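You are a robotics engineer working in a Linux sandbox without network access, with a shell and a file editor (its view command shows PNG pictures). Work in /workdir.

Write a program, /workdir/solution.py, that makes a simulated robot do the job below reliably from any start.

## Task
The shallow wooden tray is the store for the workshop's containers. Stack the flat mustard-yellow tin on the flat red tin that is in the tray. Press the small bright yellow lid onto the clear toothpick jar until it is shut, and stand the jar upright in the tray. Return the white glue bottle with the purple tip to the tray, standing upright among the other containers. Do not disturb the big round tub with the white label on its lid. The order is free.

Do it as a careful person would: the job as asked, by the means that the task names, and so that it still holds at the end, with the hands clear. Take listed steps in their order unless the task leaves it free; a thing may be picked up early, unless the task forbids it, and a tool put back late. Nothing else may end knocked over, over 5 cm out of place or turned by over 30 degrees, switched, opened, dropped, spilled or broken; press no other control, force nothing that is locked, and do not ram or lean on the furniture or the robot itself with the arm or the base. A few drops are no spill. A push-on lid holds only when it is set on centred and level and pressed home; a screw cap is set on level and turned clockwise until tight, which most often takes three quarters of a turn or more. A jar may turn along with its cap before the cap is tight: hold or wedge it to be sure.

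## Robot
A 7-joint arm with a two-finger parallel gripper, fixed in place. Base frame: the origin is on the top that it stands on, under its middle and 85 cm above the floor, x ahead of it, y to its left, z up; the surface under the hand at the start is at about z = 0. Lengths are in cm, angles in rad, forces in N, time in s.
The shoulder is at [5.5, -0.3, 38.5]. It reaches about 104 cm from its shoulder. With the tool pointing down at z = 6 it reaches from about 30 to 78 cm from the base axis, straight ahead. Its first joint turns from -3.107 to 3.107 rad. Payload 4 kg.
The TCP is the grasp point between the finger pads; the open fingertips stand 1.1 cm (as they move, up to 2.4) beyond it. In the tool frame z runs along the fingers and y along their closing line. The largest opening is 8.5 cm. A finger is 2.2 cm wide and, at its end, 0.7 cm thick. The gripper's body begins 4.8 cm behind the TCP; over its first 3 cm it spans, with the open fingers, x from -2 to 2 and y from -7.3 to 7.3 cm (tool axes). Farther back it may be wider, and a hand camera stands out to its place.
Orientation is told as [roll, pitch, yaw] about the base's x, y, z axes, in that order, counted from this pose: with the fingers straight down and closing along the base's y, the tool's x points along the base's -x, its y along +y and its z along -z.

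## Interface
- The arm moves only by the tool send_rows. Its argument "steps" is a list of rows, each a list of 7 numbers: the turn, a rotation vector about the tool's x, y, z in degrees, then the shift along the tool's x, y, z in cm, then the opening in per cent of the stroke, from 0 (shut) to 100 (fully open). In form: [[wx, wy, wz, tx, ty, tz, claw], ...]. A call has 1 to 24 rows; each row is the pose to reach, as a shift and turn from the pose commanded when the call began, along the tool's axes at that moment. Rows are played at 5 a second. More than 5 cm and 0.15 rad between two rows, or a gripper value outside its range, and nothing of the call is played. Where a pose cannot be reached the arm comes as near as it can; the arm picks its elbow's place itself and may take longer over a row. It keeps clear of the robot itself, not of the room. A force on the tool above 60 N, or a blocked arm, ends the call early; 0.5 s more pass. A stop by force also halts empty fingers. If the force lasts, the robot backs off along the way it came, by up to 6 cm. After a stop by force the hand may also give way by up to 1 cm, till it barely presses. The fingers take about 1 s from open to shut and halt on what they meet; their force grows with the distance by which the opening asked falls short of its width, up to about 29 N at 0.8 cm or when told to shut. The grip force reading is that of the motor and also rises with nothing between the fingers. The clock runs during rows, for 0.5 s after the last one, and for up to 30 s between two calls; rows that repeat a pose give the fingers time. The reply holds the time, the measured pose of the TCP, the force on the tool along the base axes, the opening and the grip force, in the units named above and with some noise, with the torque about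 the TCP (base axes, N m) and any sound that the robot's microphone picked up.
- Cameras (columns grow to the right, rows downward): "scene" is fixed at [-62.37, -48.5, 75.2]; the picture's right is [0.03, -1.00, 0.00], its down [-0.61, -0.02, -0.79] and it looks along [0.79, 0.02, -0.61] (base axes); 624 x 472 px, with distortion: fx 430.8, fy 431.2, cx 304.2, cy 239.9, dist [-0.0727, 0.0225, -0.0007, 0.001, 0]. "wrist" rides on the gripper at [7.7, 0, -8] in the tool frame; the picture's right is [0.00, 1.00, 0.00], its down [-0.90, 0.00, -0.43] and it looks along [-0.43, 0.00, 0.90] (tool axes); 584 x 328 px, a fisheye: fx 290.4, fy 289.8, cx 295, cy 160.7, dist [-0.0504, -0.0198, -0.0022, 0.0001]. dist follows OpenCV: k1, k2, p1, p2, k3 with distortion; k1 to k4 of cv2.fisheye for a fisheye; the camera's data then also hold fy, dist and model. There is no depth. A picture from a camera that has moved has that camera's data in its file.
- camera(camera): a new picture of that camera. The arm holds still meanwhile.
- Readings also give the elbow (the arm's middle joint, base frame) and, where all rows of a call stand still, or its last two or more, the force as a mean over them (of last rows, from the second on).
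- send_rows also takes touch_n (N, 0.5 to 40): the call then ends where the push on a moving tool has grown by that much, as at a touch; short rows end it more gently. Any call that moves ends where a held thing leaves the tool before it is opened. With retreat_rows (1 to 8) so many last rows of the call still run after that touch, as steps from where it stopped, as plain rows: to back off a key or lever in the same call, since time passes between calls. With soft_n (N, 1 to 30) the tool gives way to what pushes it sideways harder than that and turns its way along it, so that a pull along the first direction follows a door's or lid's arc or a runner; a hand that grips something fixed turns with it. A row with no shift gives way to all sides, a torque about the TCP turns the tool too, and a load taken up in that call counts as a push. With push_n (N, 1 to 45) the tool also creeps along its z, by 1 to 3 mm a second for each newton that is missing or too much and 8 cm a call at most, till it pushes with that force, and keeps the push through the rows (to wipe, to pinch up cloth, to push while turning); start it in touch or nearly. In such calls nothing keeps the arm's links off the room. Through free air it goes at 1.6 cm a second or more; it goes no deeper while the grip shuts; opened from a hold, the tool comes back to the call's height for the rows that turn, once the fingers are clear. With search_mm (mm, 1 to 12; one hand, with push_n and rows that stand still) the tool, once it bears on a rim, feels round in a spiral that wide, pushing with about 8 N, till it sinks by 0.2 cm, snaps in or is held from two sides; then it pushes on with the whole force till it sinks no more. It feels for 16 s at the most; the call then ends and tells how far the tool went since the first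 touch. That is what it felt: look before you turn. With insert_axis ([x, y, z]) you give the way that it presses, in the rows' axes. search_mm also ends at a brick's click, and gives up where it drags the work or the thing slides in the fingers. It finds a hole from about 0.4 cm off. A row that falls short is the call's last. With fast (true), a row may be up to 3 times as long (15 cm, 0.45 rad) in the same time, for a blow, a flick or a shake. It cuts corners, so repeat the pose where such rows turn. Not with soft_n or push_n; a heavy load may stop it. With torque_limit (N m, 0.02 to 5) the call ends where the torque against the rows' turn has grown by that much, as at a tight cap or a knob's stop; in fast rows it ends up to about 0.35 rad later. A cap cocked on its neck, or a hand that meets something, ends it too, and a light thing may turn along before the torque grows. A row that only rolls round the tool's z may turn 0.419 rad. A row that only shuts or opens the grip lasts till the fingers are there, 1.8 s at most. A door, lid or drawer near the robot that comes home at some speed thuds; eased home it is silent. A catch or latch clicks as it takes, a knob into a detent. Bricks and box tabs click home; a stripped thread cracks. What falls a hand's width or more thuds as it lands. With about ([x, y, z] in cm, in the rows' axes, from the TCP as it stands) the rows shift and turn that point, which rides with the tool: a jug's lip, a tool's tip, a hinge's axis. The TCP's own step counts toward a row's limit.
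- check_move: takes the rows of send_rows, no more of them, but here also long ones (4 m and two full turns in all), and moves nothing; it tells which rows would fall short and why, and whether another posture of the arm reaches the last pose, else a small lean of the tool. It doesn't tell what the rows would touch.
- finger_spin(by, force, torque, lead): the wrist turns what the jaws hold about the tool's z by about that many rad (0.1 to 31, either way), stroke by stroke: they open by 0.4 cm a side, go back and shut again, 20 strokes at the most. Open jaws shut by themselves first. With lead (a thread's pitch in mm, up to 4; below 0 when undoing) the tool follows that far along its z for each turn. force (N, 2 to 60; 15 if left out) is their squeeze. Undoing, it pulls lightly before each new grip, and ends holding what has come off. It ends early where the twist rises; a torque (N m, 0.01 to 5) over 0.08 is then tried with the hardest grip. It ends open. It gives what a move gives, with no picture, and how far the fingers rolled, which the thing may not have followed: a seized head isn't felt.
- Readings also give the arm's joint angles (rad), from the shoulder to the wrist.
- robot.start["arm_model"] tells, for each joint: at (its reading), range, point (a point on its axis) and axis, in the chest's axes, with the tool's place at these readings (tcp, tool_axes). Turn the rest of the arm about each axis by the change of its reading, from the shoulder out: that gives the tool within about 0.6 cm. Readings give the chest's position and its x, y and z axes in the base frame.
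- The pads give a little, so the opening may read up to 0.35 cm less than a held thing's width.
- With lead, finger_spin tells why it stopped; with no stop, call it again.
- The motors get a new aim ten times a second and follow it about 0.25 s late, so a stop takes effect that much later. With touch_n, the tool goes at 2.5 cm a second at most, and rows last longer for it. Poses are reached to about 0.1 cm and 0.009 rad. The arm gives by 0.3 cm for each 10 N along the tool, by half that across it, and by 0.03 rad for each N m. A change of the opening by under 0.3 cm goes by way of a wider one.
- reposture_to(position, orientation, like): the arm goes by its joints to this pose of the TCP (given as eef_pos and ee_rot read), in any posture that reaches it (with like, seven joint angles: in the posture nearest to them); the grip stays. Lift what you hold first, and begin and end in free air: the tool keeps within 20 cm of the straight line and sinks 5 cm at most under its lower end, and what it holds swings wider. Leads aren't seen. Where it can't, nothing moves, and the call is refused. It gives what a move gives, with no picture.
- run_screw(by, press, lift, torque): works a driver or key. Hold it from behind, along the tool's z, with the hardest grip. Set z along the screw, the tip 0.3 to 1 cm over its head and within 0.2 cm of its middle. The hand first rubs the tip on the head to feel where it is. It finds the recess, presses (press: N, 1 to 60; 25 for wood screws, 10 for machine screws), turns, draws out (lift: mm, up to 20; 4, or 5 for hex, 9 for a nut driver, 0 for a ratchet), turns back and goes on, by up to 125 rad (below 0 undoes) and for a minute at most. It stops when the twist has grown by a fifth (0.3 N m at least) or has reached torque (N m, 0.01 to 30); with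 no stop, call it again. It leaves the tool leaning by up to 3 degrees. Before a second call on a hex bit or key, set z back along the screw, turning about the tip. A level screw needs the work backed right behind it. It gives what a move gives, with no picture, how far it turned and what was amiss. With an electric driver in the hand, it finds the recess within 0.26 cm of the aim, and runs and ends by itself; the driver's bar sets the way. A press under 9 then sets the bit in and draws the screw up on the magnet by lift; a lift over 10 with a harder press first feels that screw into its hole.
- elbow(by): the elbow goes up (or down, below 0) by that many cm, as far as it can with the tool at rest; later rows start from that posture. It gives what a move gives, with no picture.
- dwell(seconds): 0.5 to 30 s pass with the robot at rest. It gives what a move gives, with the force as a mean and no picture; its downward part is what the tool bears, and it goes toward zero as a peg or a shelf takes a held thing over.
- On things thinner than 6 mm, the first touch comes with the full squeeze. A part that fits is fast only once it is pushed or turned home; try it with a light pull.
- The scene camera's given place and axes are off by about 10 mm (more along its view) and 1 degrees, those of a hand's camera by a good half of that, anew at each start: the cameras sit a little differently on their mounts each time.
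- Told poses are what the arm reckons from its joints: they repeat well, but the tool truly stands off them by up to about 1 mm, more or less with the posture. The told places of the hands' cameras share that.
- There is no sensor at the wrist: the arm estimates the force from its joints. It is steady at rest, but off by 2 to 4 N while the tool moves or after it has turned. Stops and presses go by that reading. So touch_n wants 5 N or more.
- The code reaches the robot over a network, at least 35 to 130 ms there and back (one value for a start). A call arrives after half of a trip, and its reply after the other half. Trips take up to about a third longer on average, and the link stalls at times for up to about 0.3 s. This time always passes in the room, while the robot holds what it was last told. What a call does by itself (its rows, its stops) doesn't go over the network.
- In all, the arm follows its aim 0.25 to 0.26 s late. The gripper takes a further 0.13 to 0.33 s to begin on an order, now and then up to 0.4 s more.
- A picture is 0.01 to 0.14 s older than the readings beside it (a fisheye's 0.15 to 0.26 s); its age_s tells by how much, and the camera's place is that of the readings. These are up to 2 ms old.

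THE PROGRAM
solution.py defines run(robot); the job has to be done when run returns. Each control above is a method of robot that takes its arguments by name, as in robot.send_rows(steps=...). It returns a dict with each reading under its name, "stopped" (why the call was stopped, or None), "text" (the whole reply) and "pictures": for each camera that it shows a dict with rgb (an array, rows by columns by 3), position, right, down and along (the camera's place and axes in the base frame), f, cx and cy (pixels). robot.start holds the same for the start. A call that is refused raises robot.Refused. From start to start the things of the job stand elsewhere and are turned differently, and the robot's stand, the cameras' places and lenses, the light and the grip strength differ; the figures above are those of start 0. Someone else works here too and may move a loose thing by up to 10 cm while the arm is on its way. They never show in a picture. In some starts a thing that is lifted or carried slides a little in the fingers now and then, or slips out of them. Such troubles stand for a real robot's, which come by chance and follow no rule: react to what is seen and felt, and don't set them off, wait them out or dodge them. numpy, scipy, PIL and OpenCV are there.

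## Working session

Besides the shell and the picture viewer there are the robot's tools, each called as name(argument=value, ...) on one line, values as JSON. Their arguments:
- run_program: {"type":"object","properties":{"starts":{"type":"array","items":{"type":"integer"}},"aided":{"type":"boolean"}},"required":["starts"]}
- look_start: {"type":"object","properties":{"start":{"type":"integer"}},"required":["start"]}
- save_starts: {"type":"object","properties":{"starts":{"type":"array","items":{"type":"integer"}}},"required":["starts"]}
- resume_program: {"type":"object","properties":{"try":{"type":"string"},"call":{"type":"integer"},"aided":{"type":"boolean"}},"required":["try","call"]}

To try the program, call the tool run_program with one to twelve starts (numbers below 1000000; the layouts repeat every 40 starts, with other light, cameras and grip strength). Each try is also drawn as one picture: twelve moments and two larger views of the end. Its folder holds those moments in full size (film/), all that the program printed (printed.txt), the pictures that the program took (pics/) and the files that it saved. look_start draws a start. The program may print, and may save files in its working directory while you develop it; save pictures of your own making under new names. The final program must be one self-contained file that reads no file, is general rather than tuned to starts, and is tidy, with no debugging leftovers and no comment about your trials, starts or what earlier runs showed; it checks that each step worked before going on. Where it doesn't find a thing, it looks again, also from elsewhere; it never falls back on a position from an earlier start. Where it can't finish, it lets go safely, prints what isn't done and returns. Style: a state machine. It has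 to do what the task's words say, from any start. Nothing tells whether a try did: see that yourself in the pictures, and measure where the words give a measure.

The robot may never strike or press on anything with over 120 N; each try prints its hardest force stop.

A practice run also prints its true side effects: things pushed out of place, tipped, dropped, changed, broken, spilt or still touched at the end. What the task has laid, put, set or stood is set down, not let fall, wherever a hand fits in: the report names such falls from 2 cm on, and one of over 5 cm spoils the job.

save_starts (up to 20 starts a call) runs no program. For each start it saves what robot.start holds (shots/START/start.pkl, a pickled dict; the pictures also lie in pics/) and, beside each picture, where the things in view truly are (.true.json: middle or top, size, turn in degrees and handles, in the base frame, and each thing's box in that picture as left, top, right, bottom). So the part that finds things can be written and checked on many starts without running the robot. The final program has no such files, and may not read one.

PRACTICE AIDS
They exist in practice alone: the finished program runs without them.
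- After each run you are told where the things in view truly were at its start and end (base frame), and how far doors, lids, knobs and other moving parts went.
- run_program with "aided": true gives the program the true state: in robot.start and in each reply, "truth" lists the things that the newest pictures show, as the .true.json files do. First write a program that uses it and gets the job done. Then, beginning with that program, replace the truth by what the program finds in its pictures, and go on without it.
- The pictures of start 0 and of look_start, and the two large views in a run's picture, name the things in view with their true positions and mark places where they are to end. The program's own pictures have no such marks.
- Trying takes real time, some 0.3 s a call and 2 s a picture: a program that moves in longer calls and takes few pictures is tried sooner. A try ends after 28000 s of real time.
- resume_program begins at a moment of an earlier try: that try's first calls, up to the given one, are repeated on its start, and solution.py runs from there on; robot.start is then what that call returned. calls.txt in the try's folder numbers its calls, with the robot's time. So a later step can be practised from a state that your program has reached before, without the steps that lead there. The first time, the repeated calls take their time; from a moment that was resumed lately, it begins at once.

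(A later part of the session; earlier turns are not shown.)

```bash
cd /workdir && wc -l src/*.py && cat src/p1_geometry.py src/p2_things.py
```

```text
   65 src/collect.py
   67 src/dev.py
   27 src/exp1.py
   13 src/exp2.py
   35 src/exp3.py
   19 src/exp4.py
  154 src/p1_geometry.py
  193 src/p2_things.py
  333 src/p3_vision.py
  218 src/p4_world.py
  236 src/p5_planning.py
  142 src/p6_arm.py
  496 src/p7_job.py
 1998 total
from collections import Counter
from copy import copy
from dataclasses import dataclass, field, replace
from enum import Enum, auto
from functools import lru_cache
from itertools import combinations, product

import cv2
import numpy as np
from scipy import ndimage
from scipy.optimize import least_squares
from scipy.spatial.distance import cdist
from scipy.spatial.transform import Rotation

# ---------------------------------------------------------------------------
# Geometry (cm, rad, N; base frame unless said otherwise)
# ---------------------------------------------------------------------------

UP = np.array([0.0, 0.0, 1.0])
FINGERS_DOWN = np.diag([-1.0, 1.0, -1.0])
SHOULDER = np.array([6.0, 0.0, 38.5])
UPPER_ARM, FOREARM, HAND_LENGTH = 42.1, 31.4, 30.95
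FULL_OPEN = 8.5


def unit(v):
    return v / np.linalg.norm(v, axis=-1, keepdims=True)


def wrap(angle):
    return (angle + np.pi) % (2 * np.pi) - np.pi


def level(angle):
    return np.array([np.cos(angle), np.sin(angle), 0.0])


def bearing(v):
    return np.arctan2(v[1], v[0])


def azimuth(p):
    return bearing(p[:2] - SHOULDER[:2])


def apart(a, b):
    return float(np.hypot(a[0] - b[0], a[1] - b[1]))


def at_height(p, z):
    return np.array([p[0], p[1], z], float)


def turn(rotvec):
    return Rotation.from_rotvec(rotvec).as_matrix()


def turn_of(matrix):
    return Rotation.from_matrix(matrix).as_rotvec()


def tool_axes(heading, lean):
    """Tool axes (columns) with a level closing line.

    heading: where the camera side faces, seen from above.
    lean: turn about the closing line; above 0 the camera is on top.
    """
    side = level(heading)
    x = np.cos(lean) * side + np.sin(lean) * UP
    z = np.sin(lean) * side - np.cos(lean) * UP
    return np.array([x, [side[1], -side[0], 0.0], z]).T


def fingertip(opening):
    """How far the fingertips stand beyond the TCP at this opening."""
    return np.sqrt(5.715 ** 2 - (opening / 2 - 0.49) ** 2) - 3.2


@dataclass(frozen=True)
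class Pose:
    p: np.ndarray
    heading: float
    lean: float = 0.0

    @property
    def axes(self):
        return tool_axes(self.heading, self.lean)

    @property
    def roll(self):
        """Heading counted from 'camera away from the base'."""
        return wrap(self.heading - azimuth(self.p))

    @property
    def skew(self):
        """How far the hand leans out of the arm's upright plane."""
        return abs(np.sin(self.roll) * np.sin(self.lean))

    def shifted(self, offset):
        return replace(self, p=self.p + offset)

    def to_base(self, local):
        return self.p + np.asarray(local) @ self.axes.T

    def to_tool(self, point):
        return (point - self.p) @ self.axes


def arm_joints(pose):
    """Wrist and elbow (held up) for a pose."""
    wrist = pose.p - HAND_LENGTH * pose.axes[:, 2]
    span = np.linalg.norm(wrist - SHOULDER)
    along = (wrist - SHOULDER) / span
    foot = (span ** 2 + UPPER_ARM ** 2 - FOREARM ** 2) / (2 * span)
    rise = np.sqrt(max(UPPER_ARM ** 2 - foot ** 2, 0.0))
    return wrist, SHOULDER + foot * along + rise * unit(UP - along[2] * along)


def swung_elbow(pose):
    """Where the elbow goes if it follows the hand's lean out of the arm's upright plane, as it tends to."""
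    wrist, elbow = arm_joints(pose)
    along, z = unit(wrist - SHOULDER), pose.axes[:, 2]
    centre, out = SHOULDER + (elbow - SHOULDER) @ along * along, unit(z - z @ along * along + 1e-6 * UP)
    return centre + np.copysign(np.linalg.norm(elbow - centre), out[2]) * out


def reach_margin(pose):
    """Roughly how many cm the pose lies inside the arm's reach."""
    wrist, elbow = arm_joints(pose)
    span = np.linalg.norm(wrist - SHOULDER)
    bend = np.arccos(np.clip(unit(wrist - elbow) @ pose.axes[:, 2], -1, 1))
    return min(span - 24.6, 73.0 - span, 20 * (1.95 - bend),
               20 * (2.7 - abs(pose.roll)), apart(wrist, SHOULDER) - 17.0)


def straight(start, goal, step):
    """Poses from start to goal along a straight line."""
    shift, spin, tilt = goal.p - start.p, wrap(goal.heading - start.heading), goal.lean - start.lean
    count = int(np.ceil(max(np.linalg.norm(shift) / step, np.hypot(spin, tilt) / 0.1, 1)))
    return [Pose(start.p + t * shift, start.heading + t * spin, start.lean + t * tilt)
            for t in np.arange(1, count + 1) / count]


def tool_of(reading):
    """Measured TCP and tool axes."""
    axes = Rotation.from_euler("xyz", reading["ee_rot"]).as_matrix() @ FINGERS_DOWN
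    return np.array(reading["eef_pos"], float), axes


def pose_of(reading):
    p, axes = tool_of(reading)
    heading = bearing(axes[:, 1]) + np.pi / 2
    return Pose(p, heading, np.arctan2(axes[2, 0], -axes[2, 2]))



# ---------------------------------------------------------------------------
# The things and their shapes
# ---------------------------------------------------------------------------

@dataclass(frozen=True)
class Colour:
    """How a colour is told from the rest of a white-balanced picture."""
    hue: tuple
    saturation: tuple
    value: tuple
    contrast: tuple  # RGB weights that fall off at the colour's edge


ANY_HUE = (-60, 300)
RED = Colour((-22, 2), (0.42, 1), (0.12, 2), (1, -1, 0))
MUSTARD = Colour((33.5, 42), (0.6, 1), (0.2, 2), (0, 1, -1))
YELLOW = Colour((43, 58), (0.6, 1), (0.2, 2), (0, 1, -1))
PURPLE = Colour((250, 295), (0.35, 1), (0.08, 2), (0, -1, 1))
WOOD = Colour((12, 42), (0.25, 0.72), (0.12, 2), (1, 0, -1))
TOOTHPICKS = Colour((15, 48), (0.16, 0.7), (0.12, 2), (0.33, 0.33, 0.33))
GLASS = Colour(ANY_HUE, (0, 0.4), (0.2, 0.7), (-0.5, 0, 1))
WHITE = Colour(ANY_HUE, (0, 0.2), (0.45, 2), (0, 0, 1))
BLACK = Colour(ANY_HUE, (0, 1), (0, 0.1), (-0.5, -0.5, 0))


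@dataclass(frozen=True, eq=False)
class Part:
    """A convex piece, as points in its thing's frame (origin under the foot's middle)."""
    points: np.ndarray
    colour: Colour = None
    label: tuple = (-1, -1)  # between these heights a label hides the colour

    def plain(self, points):
        return (points[:, 2] < self.label[0]) | (points[:, 2] > self.label[1])


def lathe(*profile):
    """Rings through (radius, height) pairs."""
    angle = np.linspace(0, 2 * np.pi, 60, endpoint=False)
    return np.vstack([np.c_[r * np.cos(angle), r * np.sin(angle), z + 0 * angle] for r, z in profile])


def block(length, width, height):
    return np.array([[x * length / 2, y * width / 2, z * height] for x in (-1, 1) for y in (-1, 1) for z in (0, 1)])


def flask(*profile):
    """Rounded rectangles through (half length, half width, height) triples."""
    angle = np.linspace(0, 2 * np.pi, 60, endpoint=False)
    x, y = (np.sign(v) * np.abs(v) ** 0.72 for v in (np.cos(angle), np.sin(angle)))
    return np.vstack([np.c_[a * x, b * y, z + 0 * angle] for a, b, z in profile])


@dataclass(frozen=True)
class Handle:
    """Where a thing is gripped: height on its axis, width there, and how far the fingertips pass it."""
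    height: float
    width: float
    bite: float


@dataclass(frozen=True, eq=False)
class Kind:
    """parts[0] is the part that it is found by, parts[-1] its body; bulk lists (radius, top) from the foot up.

    waists are heights at which its body can be gripped when it lies.
    """
    name: str
    parts: tuple
    bulk: tuple
    handle: Handle = None
    waists: tuple = ()

    @property
    def radius(self):
        return max(r for r, _ in self.bulk)

    @property
    def height(self):
        return self.bulk[-1][1]

    @property
    def colour(self):
        return self.parts[0].colour

    @property
    def clues(self):
        """The parts to look out for when it has fallen: an upturned lid shows little but its black inside."""
        return self.parts[:2 if self is LID else 1]


TRAY_SIZE, TRAY_WALL, TRAY_FLOOR = np.array([27.0, 19.0, 4.0]), 0.8, 0.4
LID_SEAT = 6.2  # height of the shut lid's lower edge over the jar's foot


def tin_parts(colour):
    return Part(lathe((3.48, 1.75), (3.55, 2.6)), colour), Part(lathe((3.4, 0), (3.4, 1.7)))


def lid_parts(base):
    dome = lathe((2.16, 1.0), (2.17, 1.6), (2.07, 2.1), (1.88, 2.45), (1.35, 2.7))
    return Part(dome + base * UP, YELLOW), Part(lathe((2.1, base), (2.1, base + 0.95)), BLACK)


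TRAY = Kind("tray", (Part(block(*TRAY_SIZE + [0.15, 0.15, 0]), WOOD),), ((16.5, 4.0),))
TUB = Kind("tub", (Part(lathe((4.25, 9.3)), WHITE),), ((5.9, 9.3),))
RED_TIN = Kind("red tin", tin_parts(RED), ((3.6, 2.6),))
TIN = Kind("mustard tin", tin_parts(MUSTARD), ((3.6, 2.6),), Handle(2.1, 7.1, 1.2))
LID = Kind("lid", lid_parts(0), ((2.2, 2.7),), Handle(0.8, 4.4, 0.55))
JAR = Kind("jar", (Part(lathe((2.0, 0), (2.0, 7.0)), TOOTHPICKS),), ((2.0, 7.0),), Handle(5.0, 4.0, 1.5))
SHUT_JAR = Kind("shut jar", (*lid_parts(LID_SEAT), Part(lathe((2.0, 0), (2.0, LID_SEAT)), GLASS)),
                ((2.2, 8.9),), Handle(6.8, 4.4, 1.6), waists=(4.0, 5.0, 2.5))
BOTTLE = Kind("bottle", (Part(lathe((1.44, 13.55), (1.44, 14.95)), PURPLE),
                         Part(lathe((0.78, 14.95), (0.3, 17.6)), PURPLE),
                         Part(flask((3.0, 1.8, 0.0), (3.29, 2.09, 0.45), (3.29, 2.09, 9.55), (3.08, 1.9, 10.3),
                                    (1.05, 1.05, 13.2)), WHITE, label=(1.0, 8.4))),
              ((3.3, 11.5), (1.6, 15.0), (0.7, 17.5)), Handle(14.1, 2.9, 1.6), waists=(6.5, 8.5, 4.5, 2.5))


@dataclass(frozen=True, eq=False)
class Thing:
    kind: Kind
    foot: np.ndarray
    axes: np.ndarray = field(default_factory=lambda: np.eye(3))

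    @property
    def axis(self):
        return self.axes[:, 2]

    @property
    def tilt(self):
        return np.arccos(np.clip(self.axis[2], -1, 1))

    @property
    def upright(self):
        return self.tilt < 0.12

    @property
    def middle(self):
        return self.along(self.kind.height / 2)

    def along(self, height):
        return self.foot + height * self.axis

    def to_base(self, local):
        return self.foot + np.asarray(local) @ self.axes.T

    def shape(self, part):
        return self.to_base(part.points)

    @property
    def telling_parts(self):
        """The parts whose colour tells where it is; black counts only when it is turned up to the light."""
        return [part for part in self.kind.parts if part.colour and (part.colour is not BLACK or self.tilt > 1.0)]

    @property
    def mark(self):
        """Middle of the part that it is found by."""
        return self.to_base(self.kind.parts[0].points.mean(0))

    @property
    def points(self):
        return np.vstack([self.to_base(part.points[::4]) for part in self.kind.parts])

    @property
    def hull(self):
        """A convex shape that covers most of what the thing hides."""
        radius, top = self.kind.bulk[0]
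        return self.to_base(lathe((radius, 0), (radius, top))[::3])

    def stood(self, foot):
        """The thing upright on this foot, facing as it does now."""
        return Thing(self.kind, foot, turn(bearing(self.axes[:, 0]) * UP))

    def to_local(self, points):
        return (points - self.foot) @ self.axes

    def prisms(self, xy):
        """Upright cylinders that cover the thing, each as (distance from the places xy, top)."""
        bottom = 0.0
        for radius, top in self.kind.bulk:
            count = 1 if self.upright else 2 + int((top - bottom) / 2)
            for height in np.linspace(top, bottom, count):
                centre = self.along(height)
                yield np.linalg.norm(xy - centre[:2], axis=-1) - radius, centre[2] + radius * np.sin(self.tilt)
            bottom = top

    def nudged(self, change):
        """Shifted by change[:3] and turned about its middle by change[3:]."""
        axes = turn(change[3:]) @ self.axes
        return Thing(self.kind, self.middle + change[:3] - axes[:, 2] * self.kind.height / 2, axes)
```

```bash
cd /workdir && cat src/p3_vision.py
```

```text
# ---------------------------------------------------------------------------
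# Vision: find colour patches, then fit the known shapes to their edges
# ---------------------------------------------------------------------------

EDGE_BLEED = 0.3  # pixels by which blur makes a bright thing look larger


class View:
    """A picture and its camera. mount (turn, shift) corrects the camera's told place."""

    def __init__(self, picture, mount):
        rgb = cv2.GaussianBlur(picture["rgb"].astype(np.float32) / 255, (0, 0), 0.7)
        top, low = rgb.max(2), rgb.min(2)
        grey = rgb[(top - low < 0.2 * top) & (top > 0.12) & (top < 0.95)]
        cast = np.median(grey / grey.mean(1, keepdims=True), axis=0) if len(grey) else np.ones(3)
        self.rgb = (rgb / cast).astype(np.float32)
        self.hsv = cv2.cvtColor(self.rgb, cv2.COLOR_RGB2HSV)
        self.mount = mount
        self.told_origin = np.array(picture["position"], float)
        self.told_axes = Rotation.from_matrix(np.array([picture[k] for k in ("right", "down", "along")]).T).as_matrix()
        self.focal = np.array([picture["f"], picture.get("fy", picture["f"])])
        self.centre = np.array([picture["cx"], picture["cy"]])
        self.dist = np.array(picture["dist"], float)
        self.fisheye = picture["model"] == "fisheye"
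        self.blocked = np.zeros(rgb.shape[:2], np.uint8)

    @property
    def origin(self):
        return self.told_origin + self.told_axes @ self.mount[3:]

    @property
    def axes(self):
        return self.told_axes @ turn(self.mount[:3])

    def project(self, points):
        q, k = (np.atleast_2d(points) - self.origin) @ self.axes, self.dist
        if self.fisheye:
            r = np.hypot(q[:, 0], q[:, 1]) + 1e-9
            angle = np.minimum(np.arctan2(r, q[:, 2]), 1.4)
            xy = q[:, :2] * (angle * np.polyval([*k[::-1], 1], angle ** 2) / r)[:, None]
        else:
            x, y = np.clip(q[:, :2] / np.maximum(q[:, 2:], 1e-3), -1.5, 1.5).T
            r2 = x * x + y * y
            gain = np.polyval([k[4], k[1], k[0], 1], r2)
            xy = np.c_[x * gain + 2 * k[2] * x * y + k[3] * (r2 + 2 * x * x),
                       y * gain + 2 * k[3] * x * y + k[2] * (r2 + 2 * y * y)]
        return xy * self.focal + self.centre

    def rays(self, pixels):
        xy = ((np.atleast_2d(pixels) - self.centre) / self.focal)[:, None]
        undistort = cv2.fisheye.undistortPoints if self.fisheye else cv2.undistortPoints
        return unit(np.c_[undistort(xy, np.eye(3), self.dist)[:, 0], np.ones(len(xy))]) @ self.axes.T

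    def on_plane(self, pixels, z):
        rays = self.rays(pixels)
        return self.origin + rays * ((z - self.origin[2]) / np.minimum(rays[:, 2:], -0.02))

    def shows(self, pixels, border=3):
        """Which pixels lie in the picture and are not behind the hand."""
        rows, columns = self.blocked.shape
        x, y = np.round(pixels).astype(int).T
        inside = (x >= border) & (x < columns - border) & (y >= border) & (y < rows - border)
        if self.fisheye:
            inside &= np.linalg.norm((pixels - self.centre) / self.focal, axis=1) < 0.95
        return inside & (self.blocked[y.clip(0, rows - 1), x.clip(0, columns - 1)] == 0)

    def mask(self, colour, glare=0.0):
        """Where the colour is; glare is the share of its saturation that may be washed out."""
        hue, saturation, value = (self.hsv[..., 0] + 60) % 360 - 60, self.hsv[..., 1], self.hsv[..., 2]
        return ((hue >= colour.hue[0]) & (hue <= colour.hue[1]) & (value >= colour.value[0]) & (value <= colour.value[1])
                & (saturation >= (1 - glare) * colour.saturation[0]) & (saturation <= colour.saturation[1]))

    def outline(self, points, count=60):
        """Evenly spread places on a convex shape's outline, as weights on its points."""
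        rays = points - self.origin
        ahead = unit(rays.mean(0))
        across = np.linalg.svd(ahead[None])[2][1]
        flat = rays @ np.c_[across, np.cross(ahead, across)] / np.maximum(rays @ ahead, 0.1)[:, None]
        hull = cv2.convexHull(np.float32(1000 * flat), returnPoints=False)[:, 0]
        hull = np.append(hull, hull[0])
        run = np.append(0, np.cumsum(np.linalg.norm(np.diff(flat[hull], axis=0), axis=1)))
        place = np.interp((np.arange(count) + 0.5) / count * run[-1], run, np.arange(len(hull)))
        side, share = place.astype(int), place % 1
        weights = np.zeros((count, len(points)))
        weights[np.arange(count), hull[side]] = 1 - share
        weights[np.arange(count), hull[side + 1]] += share
        return weights

    def silhouette(self, points):
        return self.project(self.outline(points) @ points)

    def filled(self, *shapes):
        area = np.zeros_like(self.blocked)
        for points in shapes:
            cv2.fillPoly(area, [np.int32(np.round(self.silhouette(points)))], 1)
        return area

    def past(self, shapes):
        """This view without the parts that these shapes cover."""
        view = copy(self)
        view.blocked = self.blocked | cv2.dilate(self.filled(*shapes), np.ones((7, 7)))
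        return view

    def whole(self):
        """This view with nothing left out."""
        view = copy(self)
        view.blocked = np.zeros_like(self.blocked)
        return view

    def sample(self, image, pixels):
        return cv2.remap(image, np.float32(pixels), None, cv2.INTER_LINEAR, borderMode=cv2.BORDER_REPLICATE)


@dataclass
class Edges:
    """Edge points found in a view for some places (in the thing's frame) on its outline."""
    view: View
    places: np.ndarray
    pixels: np.ndarray
    normals: np.ndarray
    expected: int
    slack: float  # pixels by which an edge may lie off the outline and still be on it

    def misses(self, thing):
        return np.sum((self.view.project(thing.to_base(self.places)) - self.pixels) * self.normals, axis=1)


def hiding(view, thing, part):
    """Shapes of the thing's other parts that lie between this part and the camera."""
    eye, heights = thing.to_local(view.origin)[2], part.points[:, 2]
    return [thing.shape(other) for other in thing.kind.parts
            if heights.max() < min(eye, other.points[:, 2].mean()) or heights.min() > max(eye, other.points[:, 2].mean())]


def find_edges(view, thing, part, reach):
    """Look across a part's expected outline, up to reach cm each way, for its colour's edge."""
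    points = thing.shape(part)
    weights = view.outline(points)
    pixels = view.project(weights @ points)
    tangents = unit(np.roll(pixels, -1, 0) - np.roll(pixels, 1, 0) + 1e-9)
    normals = tangents[:, ::-1] * [1, -1]
    normals *= np.sign(np.sum(normals * (pixels - pixels.mean(0))))
    scale = view.focal[0] / np.linalg.norm(points.mean(0) - view.origin)
    span = max(2.5, reach * scale)
    offsets = np.arange(-span - 1, span + 1.1, 0.5)
    lines = pixels[:, None] + offsets[:, None] * normals[:, None]
    profile = np.mean([view.sample(view.rgb, lines + t * tangents[:, None]) for t in (-1, 0, 1)], axis=0)
    profile = profile @ np.float32(part.colour.contrast)
    fall = profile[:, :-4] - profile[:, 4:]
    best = np.argmax(fall * np.exp(-0.5 * (offsets[2:-2] / span) ** 2), axis=1).clip(1, fall.shape[1] - 2)
    before, peak, after = (fall[np.arange(len(fall)), best + i] for i in (-1, 0, 1))
    offset = offsets[best + 2] + 0.25 * np.clip((before - after) / np.minimum(before - 2 * peak + after, -1e-6), -2, 2)
    found = pixels + (offset[:, None] - EDGE_BLEED) * normals
    visible = view.shows(pixels) & view.shows(found) & part.plain(weights @ part.points)
    alike = [thing.shape(other) for other in thing.kind.parts if other is not part and other.colour is part.colour]
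    covered = view.filled(*alike, *hiding(view, thing, part))
    visible &= view.sample(covered, (pixels + 2 * normals * bool(alike))[None])[0] == 0
    good = visible & (peak > max(0.012, 0.25 * np.percentile(peak, 75)))
    return Edges(view, (weights @ part.points)[good], found[good], normals[good], int(visible.sum()), max(1.2, 0.08 * scale))


STANDING = np.eye(6)[:2]
TURNING = np.eye(6)[[0, 1, 5]]
FLOATING = np.eye(6)[:3]
TUMBLING = np.diag([1, 1, 1, 0.3, 0.3, 0.3])


def fit(things, freedoms, views, reaches=(0.8, 0.3, 0.15), mount=None):
    """Move each thing along its freedoms till its outline meets the views' edges.

    With mount, that camera correction is fitted too. Returns the things, and
    for each the share of its visible outline that has an edge right on it.
    """
    bounds = np.cumsum([0] + [len(free) for free in freedoms])
    for reach in reaches:
        edges = [[find_edges(view, thing, part, reach) for view in views for part in thing.telling_parts
                  if view.shows(view.project(thing.to_base(part.points.mean(0))), -30)[0]]
                 for thing in things]

        def moved(x):
            return [thing.nudged(x[a:b] @ free) for thing, free, a, b in zip(things, freedoms, bounds, bounds[1:])]

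        def misses(x):
            terms = [0.05 * x[:bounds[-1]]]
            if mount is not None:
                mount[:] = x[bounds[-1]:]
                terms.append(mount * [30, 30, 30, 1, 1, 1])
            return np.concatenate(terms + [e.misses(thing) for thing, group in zip(moved(x), edges) for e in group])

        start = np.append(np.zeros(bounds[-1]), [] if mount is None else mount)
        best = least_squares(misses, start, loss="cauchy", f_scale=0.4 + reach, max_nfev=15).x
        misses(best)
        things = moved(best)
    support = [sum(np.sum(np.abs(e.misses(thing)) < e.slack) for e in group) / max(sum(e.expected for e in group), 30)
               for thing, group in zip(things, edges)]
    return things, support


def patches(view, colour):
    """Centre (pixels) and area of each patch of a colour, the largest first."""
    mask = cv2.morphologyEx(np.uint8(view.mask(colour) & (view.blocked == 0)), cv2.MORPH_CLOSE, np.ones((5, 5)))
    _, _, stats, centres = cv2.connectedComponentsWithStats(mask if colour is BLACK else np.uint8(ndimage.binary_fill_holes(mask)))
    order = [i for i in np.argsort(-stats[:, cv2.CC_STAT_AREA]) if i and stats[i, cv2.CC_STAT_AREA] >= 12]
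    return [(centres[i], stats[i, cv2.CC_STAT_AREA]) for i in order[:16]]


def glimpses(view, part):
    """Sight lines to patches that could be this part of a fallen thing, each with the place where it would lie."""
    for centre, area in patches(view, part.colour):
        place = view.on_plane(centre, 2.3)[0]
        share = area / np.pi / (np.abs(part.points[:, 0]).max() * view.focal[0] / np.linalg.norm(place - view.origin)) ** 2
        if apart(place, SHOULDER) < 110 and (part.colour is not BLACK or 0.5 < share < 1.8):
            yield view.rays(centre)[0], place


def overlap(thing, views):
    """How well (0 to 1) the thing's main colour lies where the views would show it."""
    main = thing.kind.parts[1 if thing.kind is LID and thing.tilt > 2.0 else 0]
    shape = thing.shape(main)
    both = either = 1e-3
    for view in views:
        if not view.shows(view.project(shape.mean(0)))[0]:
            continue
        expected = np.zeros(view.blocked.shape, bool)
        for part in thing.kind.parts:
            if part.colour is main.colour:
                expected |= view.filled(thing.shape(part)) > view.filled(*hiding(view, thing, part))
        counted = ((view.filled(1.3 * shape - 0.3 * shape.mean(0)) > 0) | expected) & (view.blocked == 0)
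        both += np.sum(view.mask(main.colour, 0.35) & expected & counted) / max(counted.sum(), 1)
        either += np.sum((view.mask(main.colour) | expected) & counted) / max(counted.sum(), 1)
    return both / either


def standing_guesses(kind, view, ground):
    """Where the thing could stand upright, going by patches of its colour of about the right size."""
    for centre, area in patches(view, kind.colour):
        thing = Thing(kind, at_height(view.on_plane(centre, ground + kind.parts[0].points[:, 2].mean())[0], ground))
        if apart(thing.foot, SHOULDER) < 115 and 0.2 < area / max(view.filled(thing.shape(kind.parts[0])).sum(), 1) < 2.2:
            yield thing


def refit(thing, freedom, views, reach=1.0):
    """The thing fitted to the views, and how well (0 to 1) it then matches them."""
    (thing,), (support,) = fit([thing], [freedom], views, reach * np.array([1.0, 0.5, 0.25, 0.12]))
    return thing, support * min(1.0, overlap(thing, views) / (0.2 if thing.kind is JAR else 0.6))


def find_standing(kind, views, ground=0.0, allowed=lambda thing: True):
    """The best match for a thing that stands upright at this height, and how good it is."""
    guesses = []
    for view in views:
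        for guess in standing_guesses(kind, view, ground):
            if allowed(guess) and all(apart(guess.foot, other.foot) > 0.4 * kind.radius for other in guesses):
                guesses.append(guess)
    yaws = np.linspace(0, np.pi, {TRAY: 6, BOTTLE: 3}.get(kind, 1), endpoint=False)
    fits = [refit(replace(guess, axes=turn(yaw * UP)), sliding(guess), views, max(0.3 * kind.radius, 1.2))
            for guess in guesses[:8] for yaw in yaws]
    return best_of(match for match in fits if allowed(match[0]))


def sliding(thing):
    """The ways in which the thing can move on its support and look different."""
    return STANDING if thing.upright and thing.kind not in (TRAY, BOTTLE) else TURNING


def best_of(matches):
    return max(matches, key=lambda match: match[1], default=(None, 0.0))


def crossings(views, part, near):
    """Places near this one where the part may be: where sight lines to its colour meet, or come down."""
    lines = [[(view.origin, ray, place) for ray, place in glimpses(view, part) if apart(place, near) < 22][:3] for view in views]
    places = []
    for first, second in combinations(lines, 2):
        for (a, u, _), (b, v, _) in product(first, second):
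            s, t = np.linalg.lstsq(np.c_[u, -v], b - a, rcond=None)[0]
            if np.linalg.norm(a + s * u - b - t * v) < 1.5 and -1 < a[2] + s * u[2] < 17:
                places.append((a + s * u + b + t * v) / 2)
    places += [found[0][2] for found in lines if found]
    return [place for i, place in enumerate(places) if all(np.linalg.norm(place - other) > 0.8 for other in places[:i])]


def attitudes(kind):
    tilts, count = ((0.4, 0.7, 0.95, 1.15, 1.35, 1.57, 1.8), 48) if kind.height > 5 else ((0, 0.5, 1.0, 1.57, 2.0, 2.6, 3.14), 12)
    return np.array([turn(2 * np.pi * i / count * UP) @ turn([tilt, 0, 0]) for tilt in tilts for i in range(count)])


def colour_hits(kind, feet, axes, views):
    """For many poses at once: how much of each part lies on its own colour."""
    score = np.zeros(len(feet))
    for view, part in product(views, [part for part in kind.parts if part.colour]):
        probes = part.points[part.plain(part.points)][::5]
        probes = 0.8 * probes + 0.2 * part.points.mean(0)
        pixels = view.project((feet[:, None] + probes @ axes.transpose(0, 2, 1)).reshape(-1, 3))
        hits = view.sample(np.float32(view.mask(part.colour, 0.2)), pixels.reshape(len(feet), -1, 2))
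        score += (hits * view.shows(pixels).reshape(hits.shape)).mean(1) * (0.3 if part.colour is GLASS else 1.0)
    return score


def find_fallen(kind, views, near):
    """The best match for a thing in any attitude near this place, and how good it is."""
    turns = attitudes(kind)
    guesses = []
    for part in kind.clues:
        for place in crossings(views, part, near):
            feet = place - turns @ part.points.mean(0)
            scores = colour_hits(kind, feet, turns, views)
            guesses += [(score, Thing(kind, foot, axes)) for score, foot, axes in zip(scores, feet, turns)]
    chosen = []
    for _, guess in sorted(guesses, key=lambda guess: -guess[0]):
        new_tilt = all(abs(guess.tilt - other.tilt) > 0.1 for other in chosen)
        distinct = len(chosen) < 5 and all(guess.axis @ other.axis < 0.96 or apart(guess.mark, other.mark) > 2 for other in chosen)
        if (new_tilt or distinct) and guess.points[:, 2].min() > -1.5:
            chosen.append(guess)
    matches = [refit(guess, TUMBLING, views, 1.2) for guess in chosen]
    thing, match = best_of(match for match in matches if match[0].points[:, 2].min() > -0.8)
    return refit(thing, TUMBLING, views, 0.5) if thing else (None, 0.0)


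def swing(thing, height, axis):
    """The freedom to turn about an axis through the thing's point at this height."""
    return np.append(np.cross(axis, thing.middle - thing.along(height)), axis)


def find_slid(thing, handle, pose, view):
    """The best match for a gripped thing that may have slid and tilted between the pads."""
    x, y, z = pose.axes.T
    freedom = np.array([np.append(x, 0 * x), np.append(z, 0 * z), np.append(0.2 * y, 0 * y),
                        0.1 * swing(thing, handle.height, y), 0.02 * swing(thing, handle.height, np.cross(y, thing.axis))])
    starts = product((0, -0.8, 0.8), (0, -0.8, 0.8), (0,), (0, -2, 2), (0,))
    return best_of(refit(thing.nudged(np.array(start) @ freedom), freedom, [view], 0.8) for start in starts)
```

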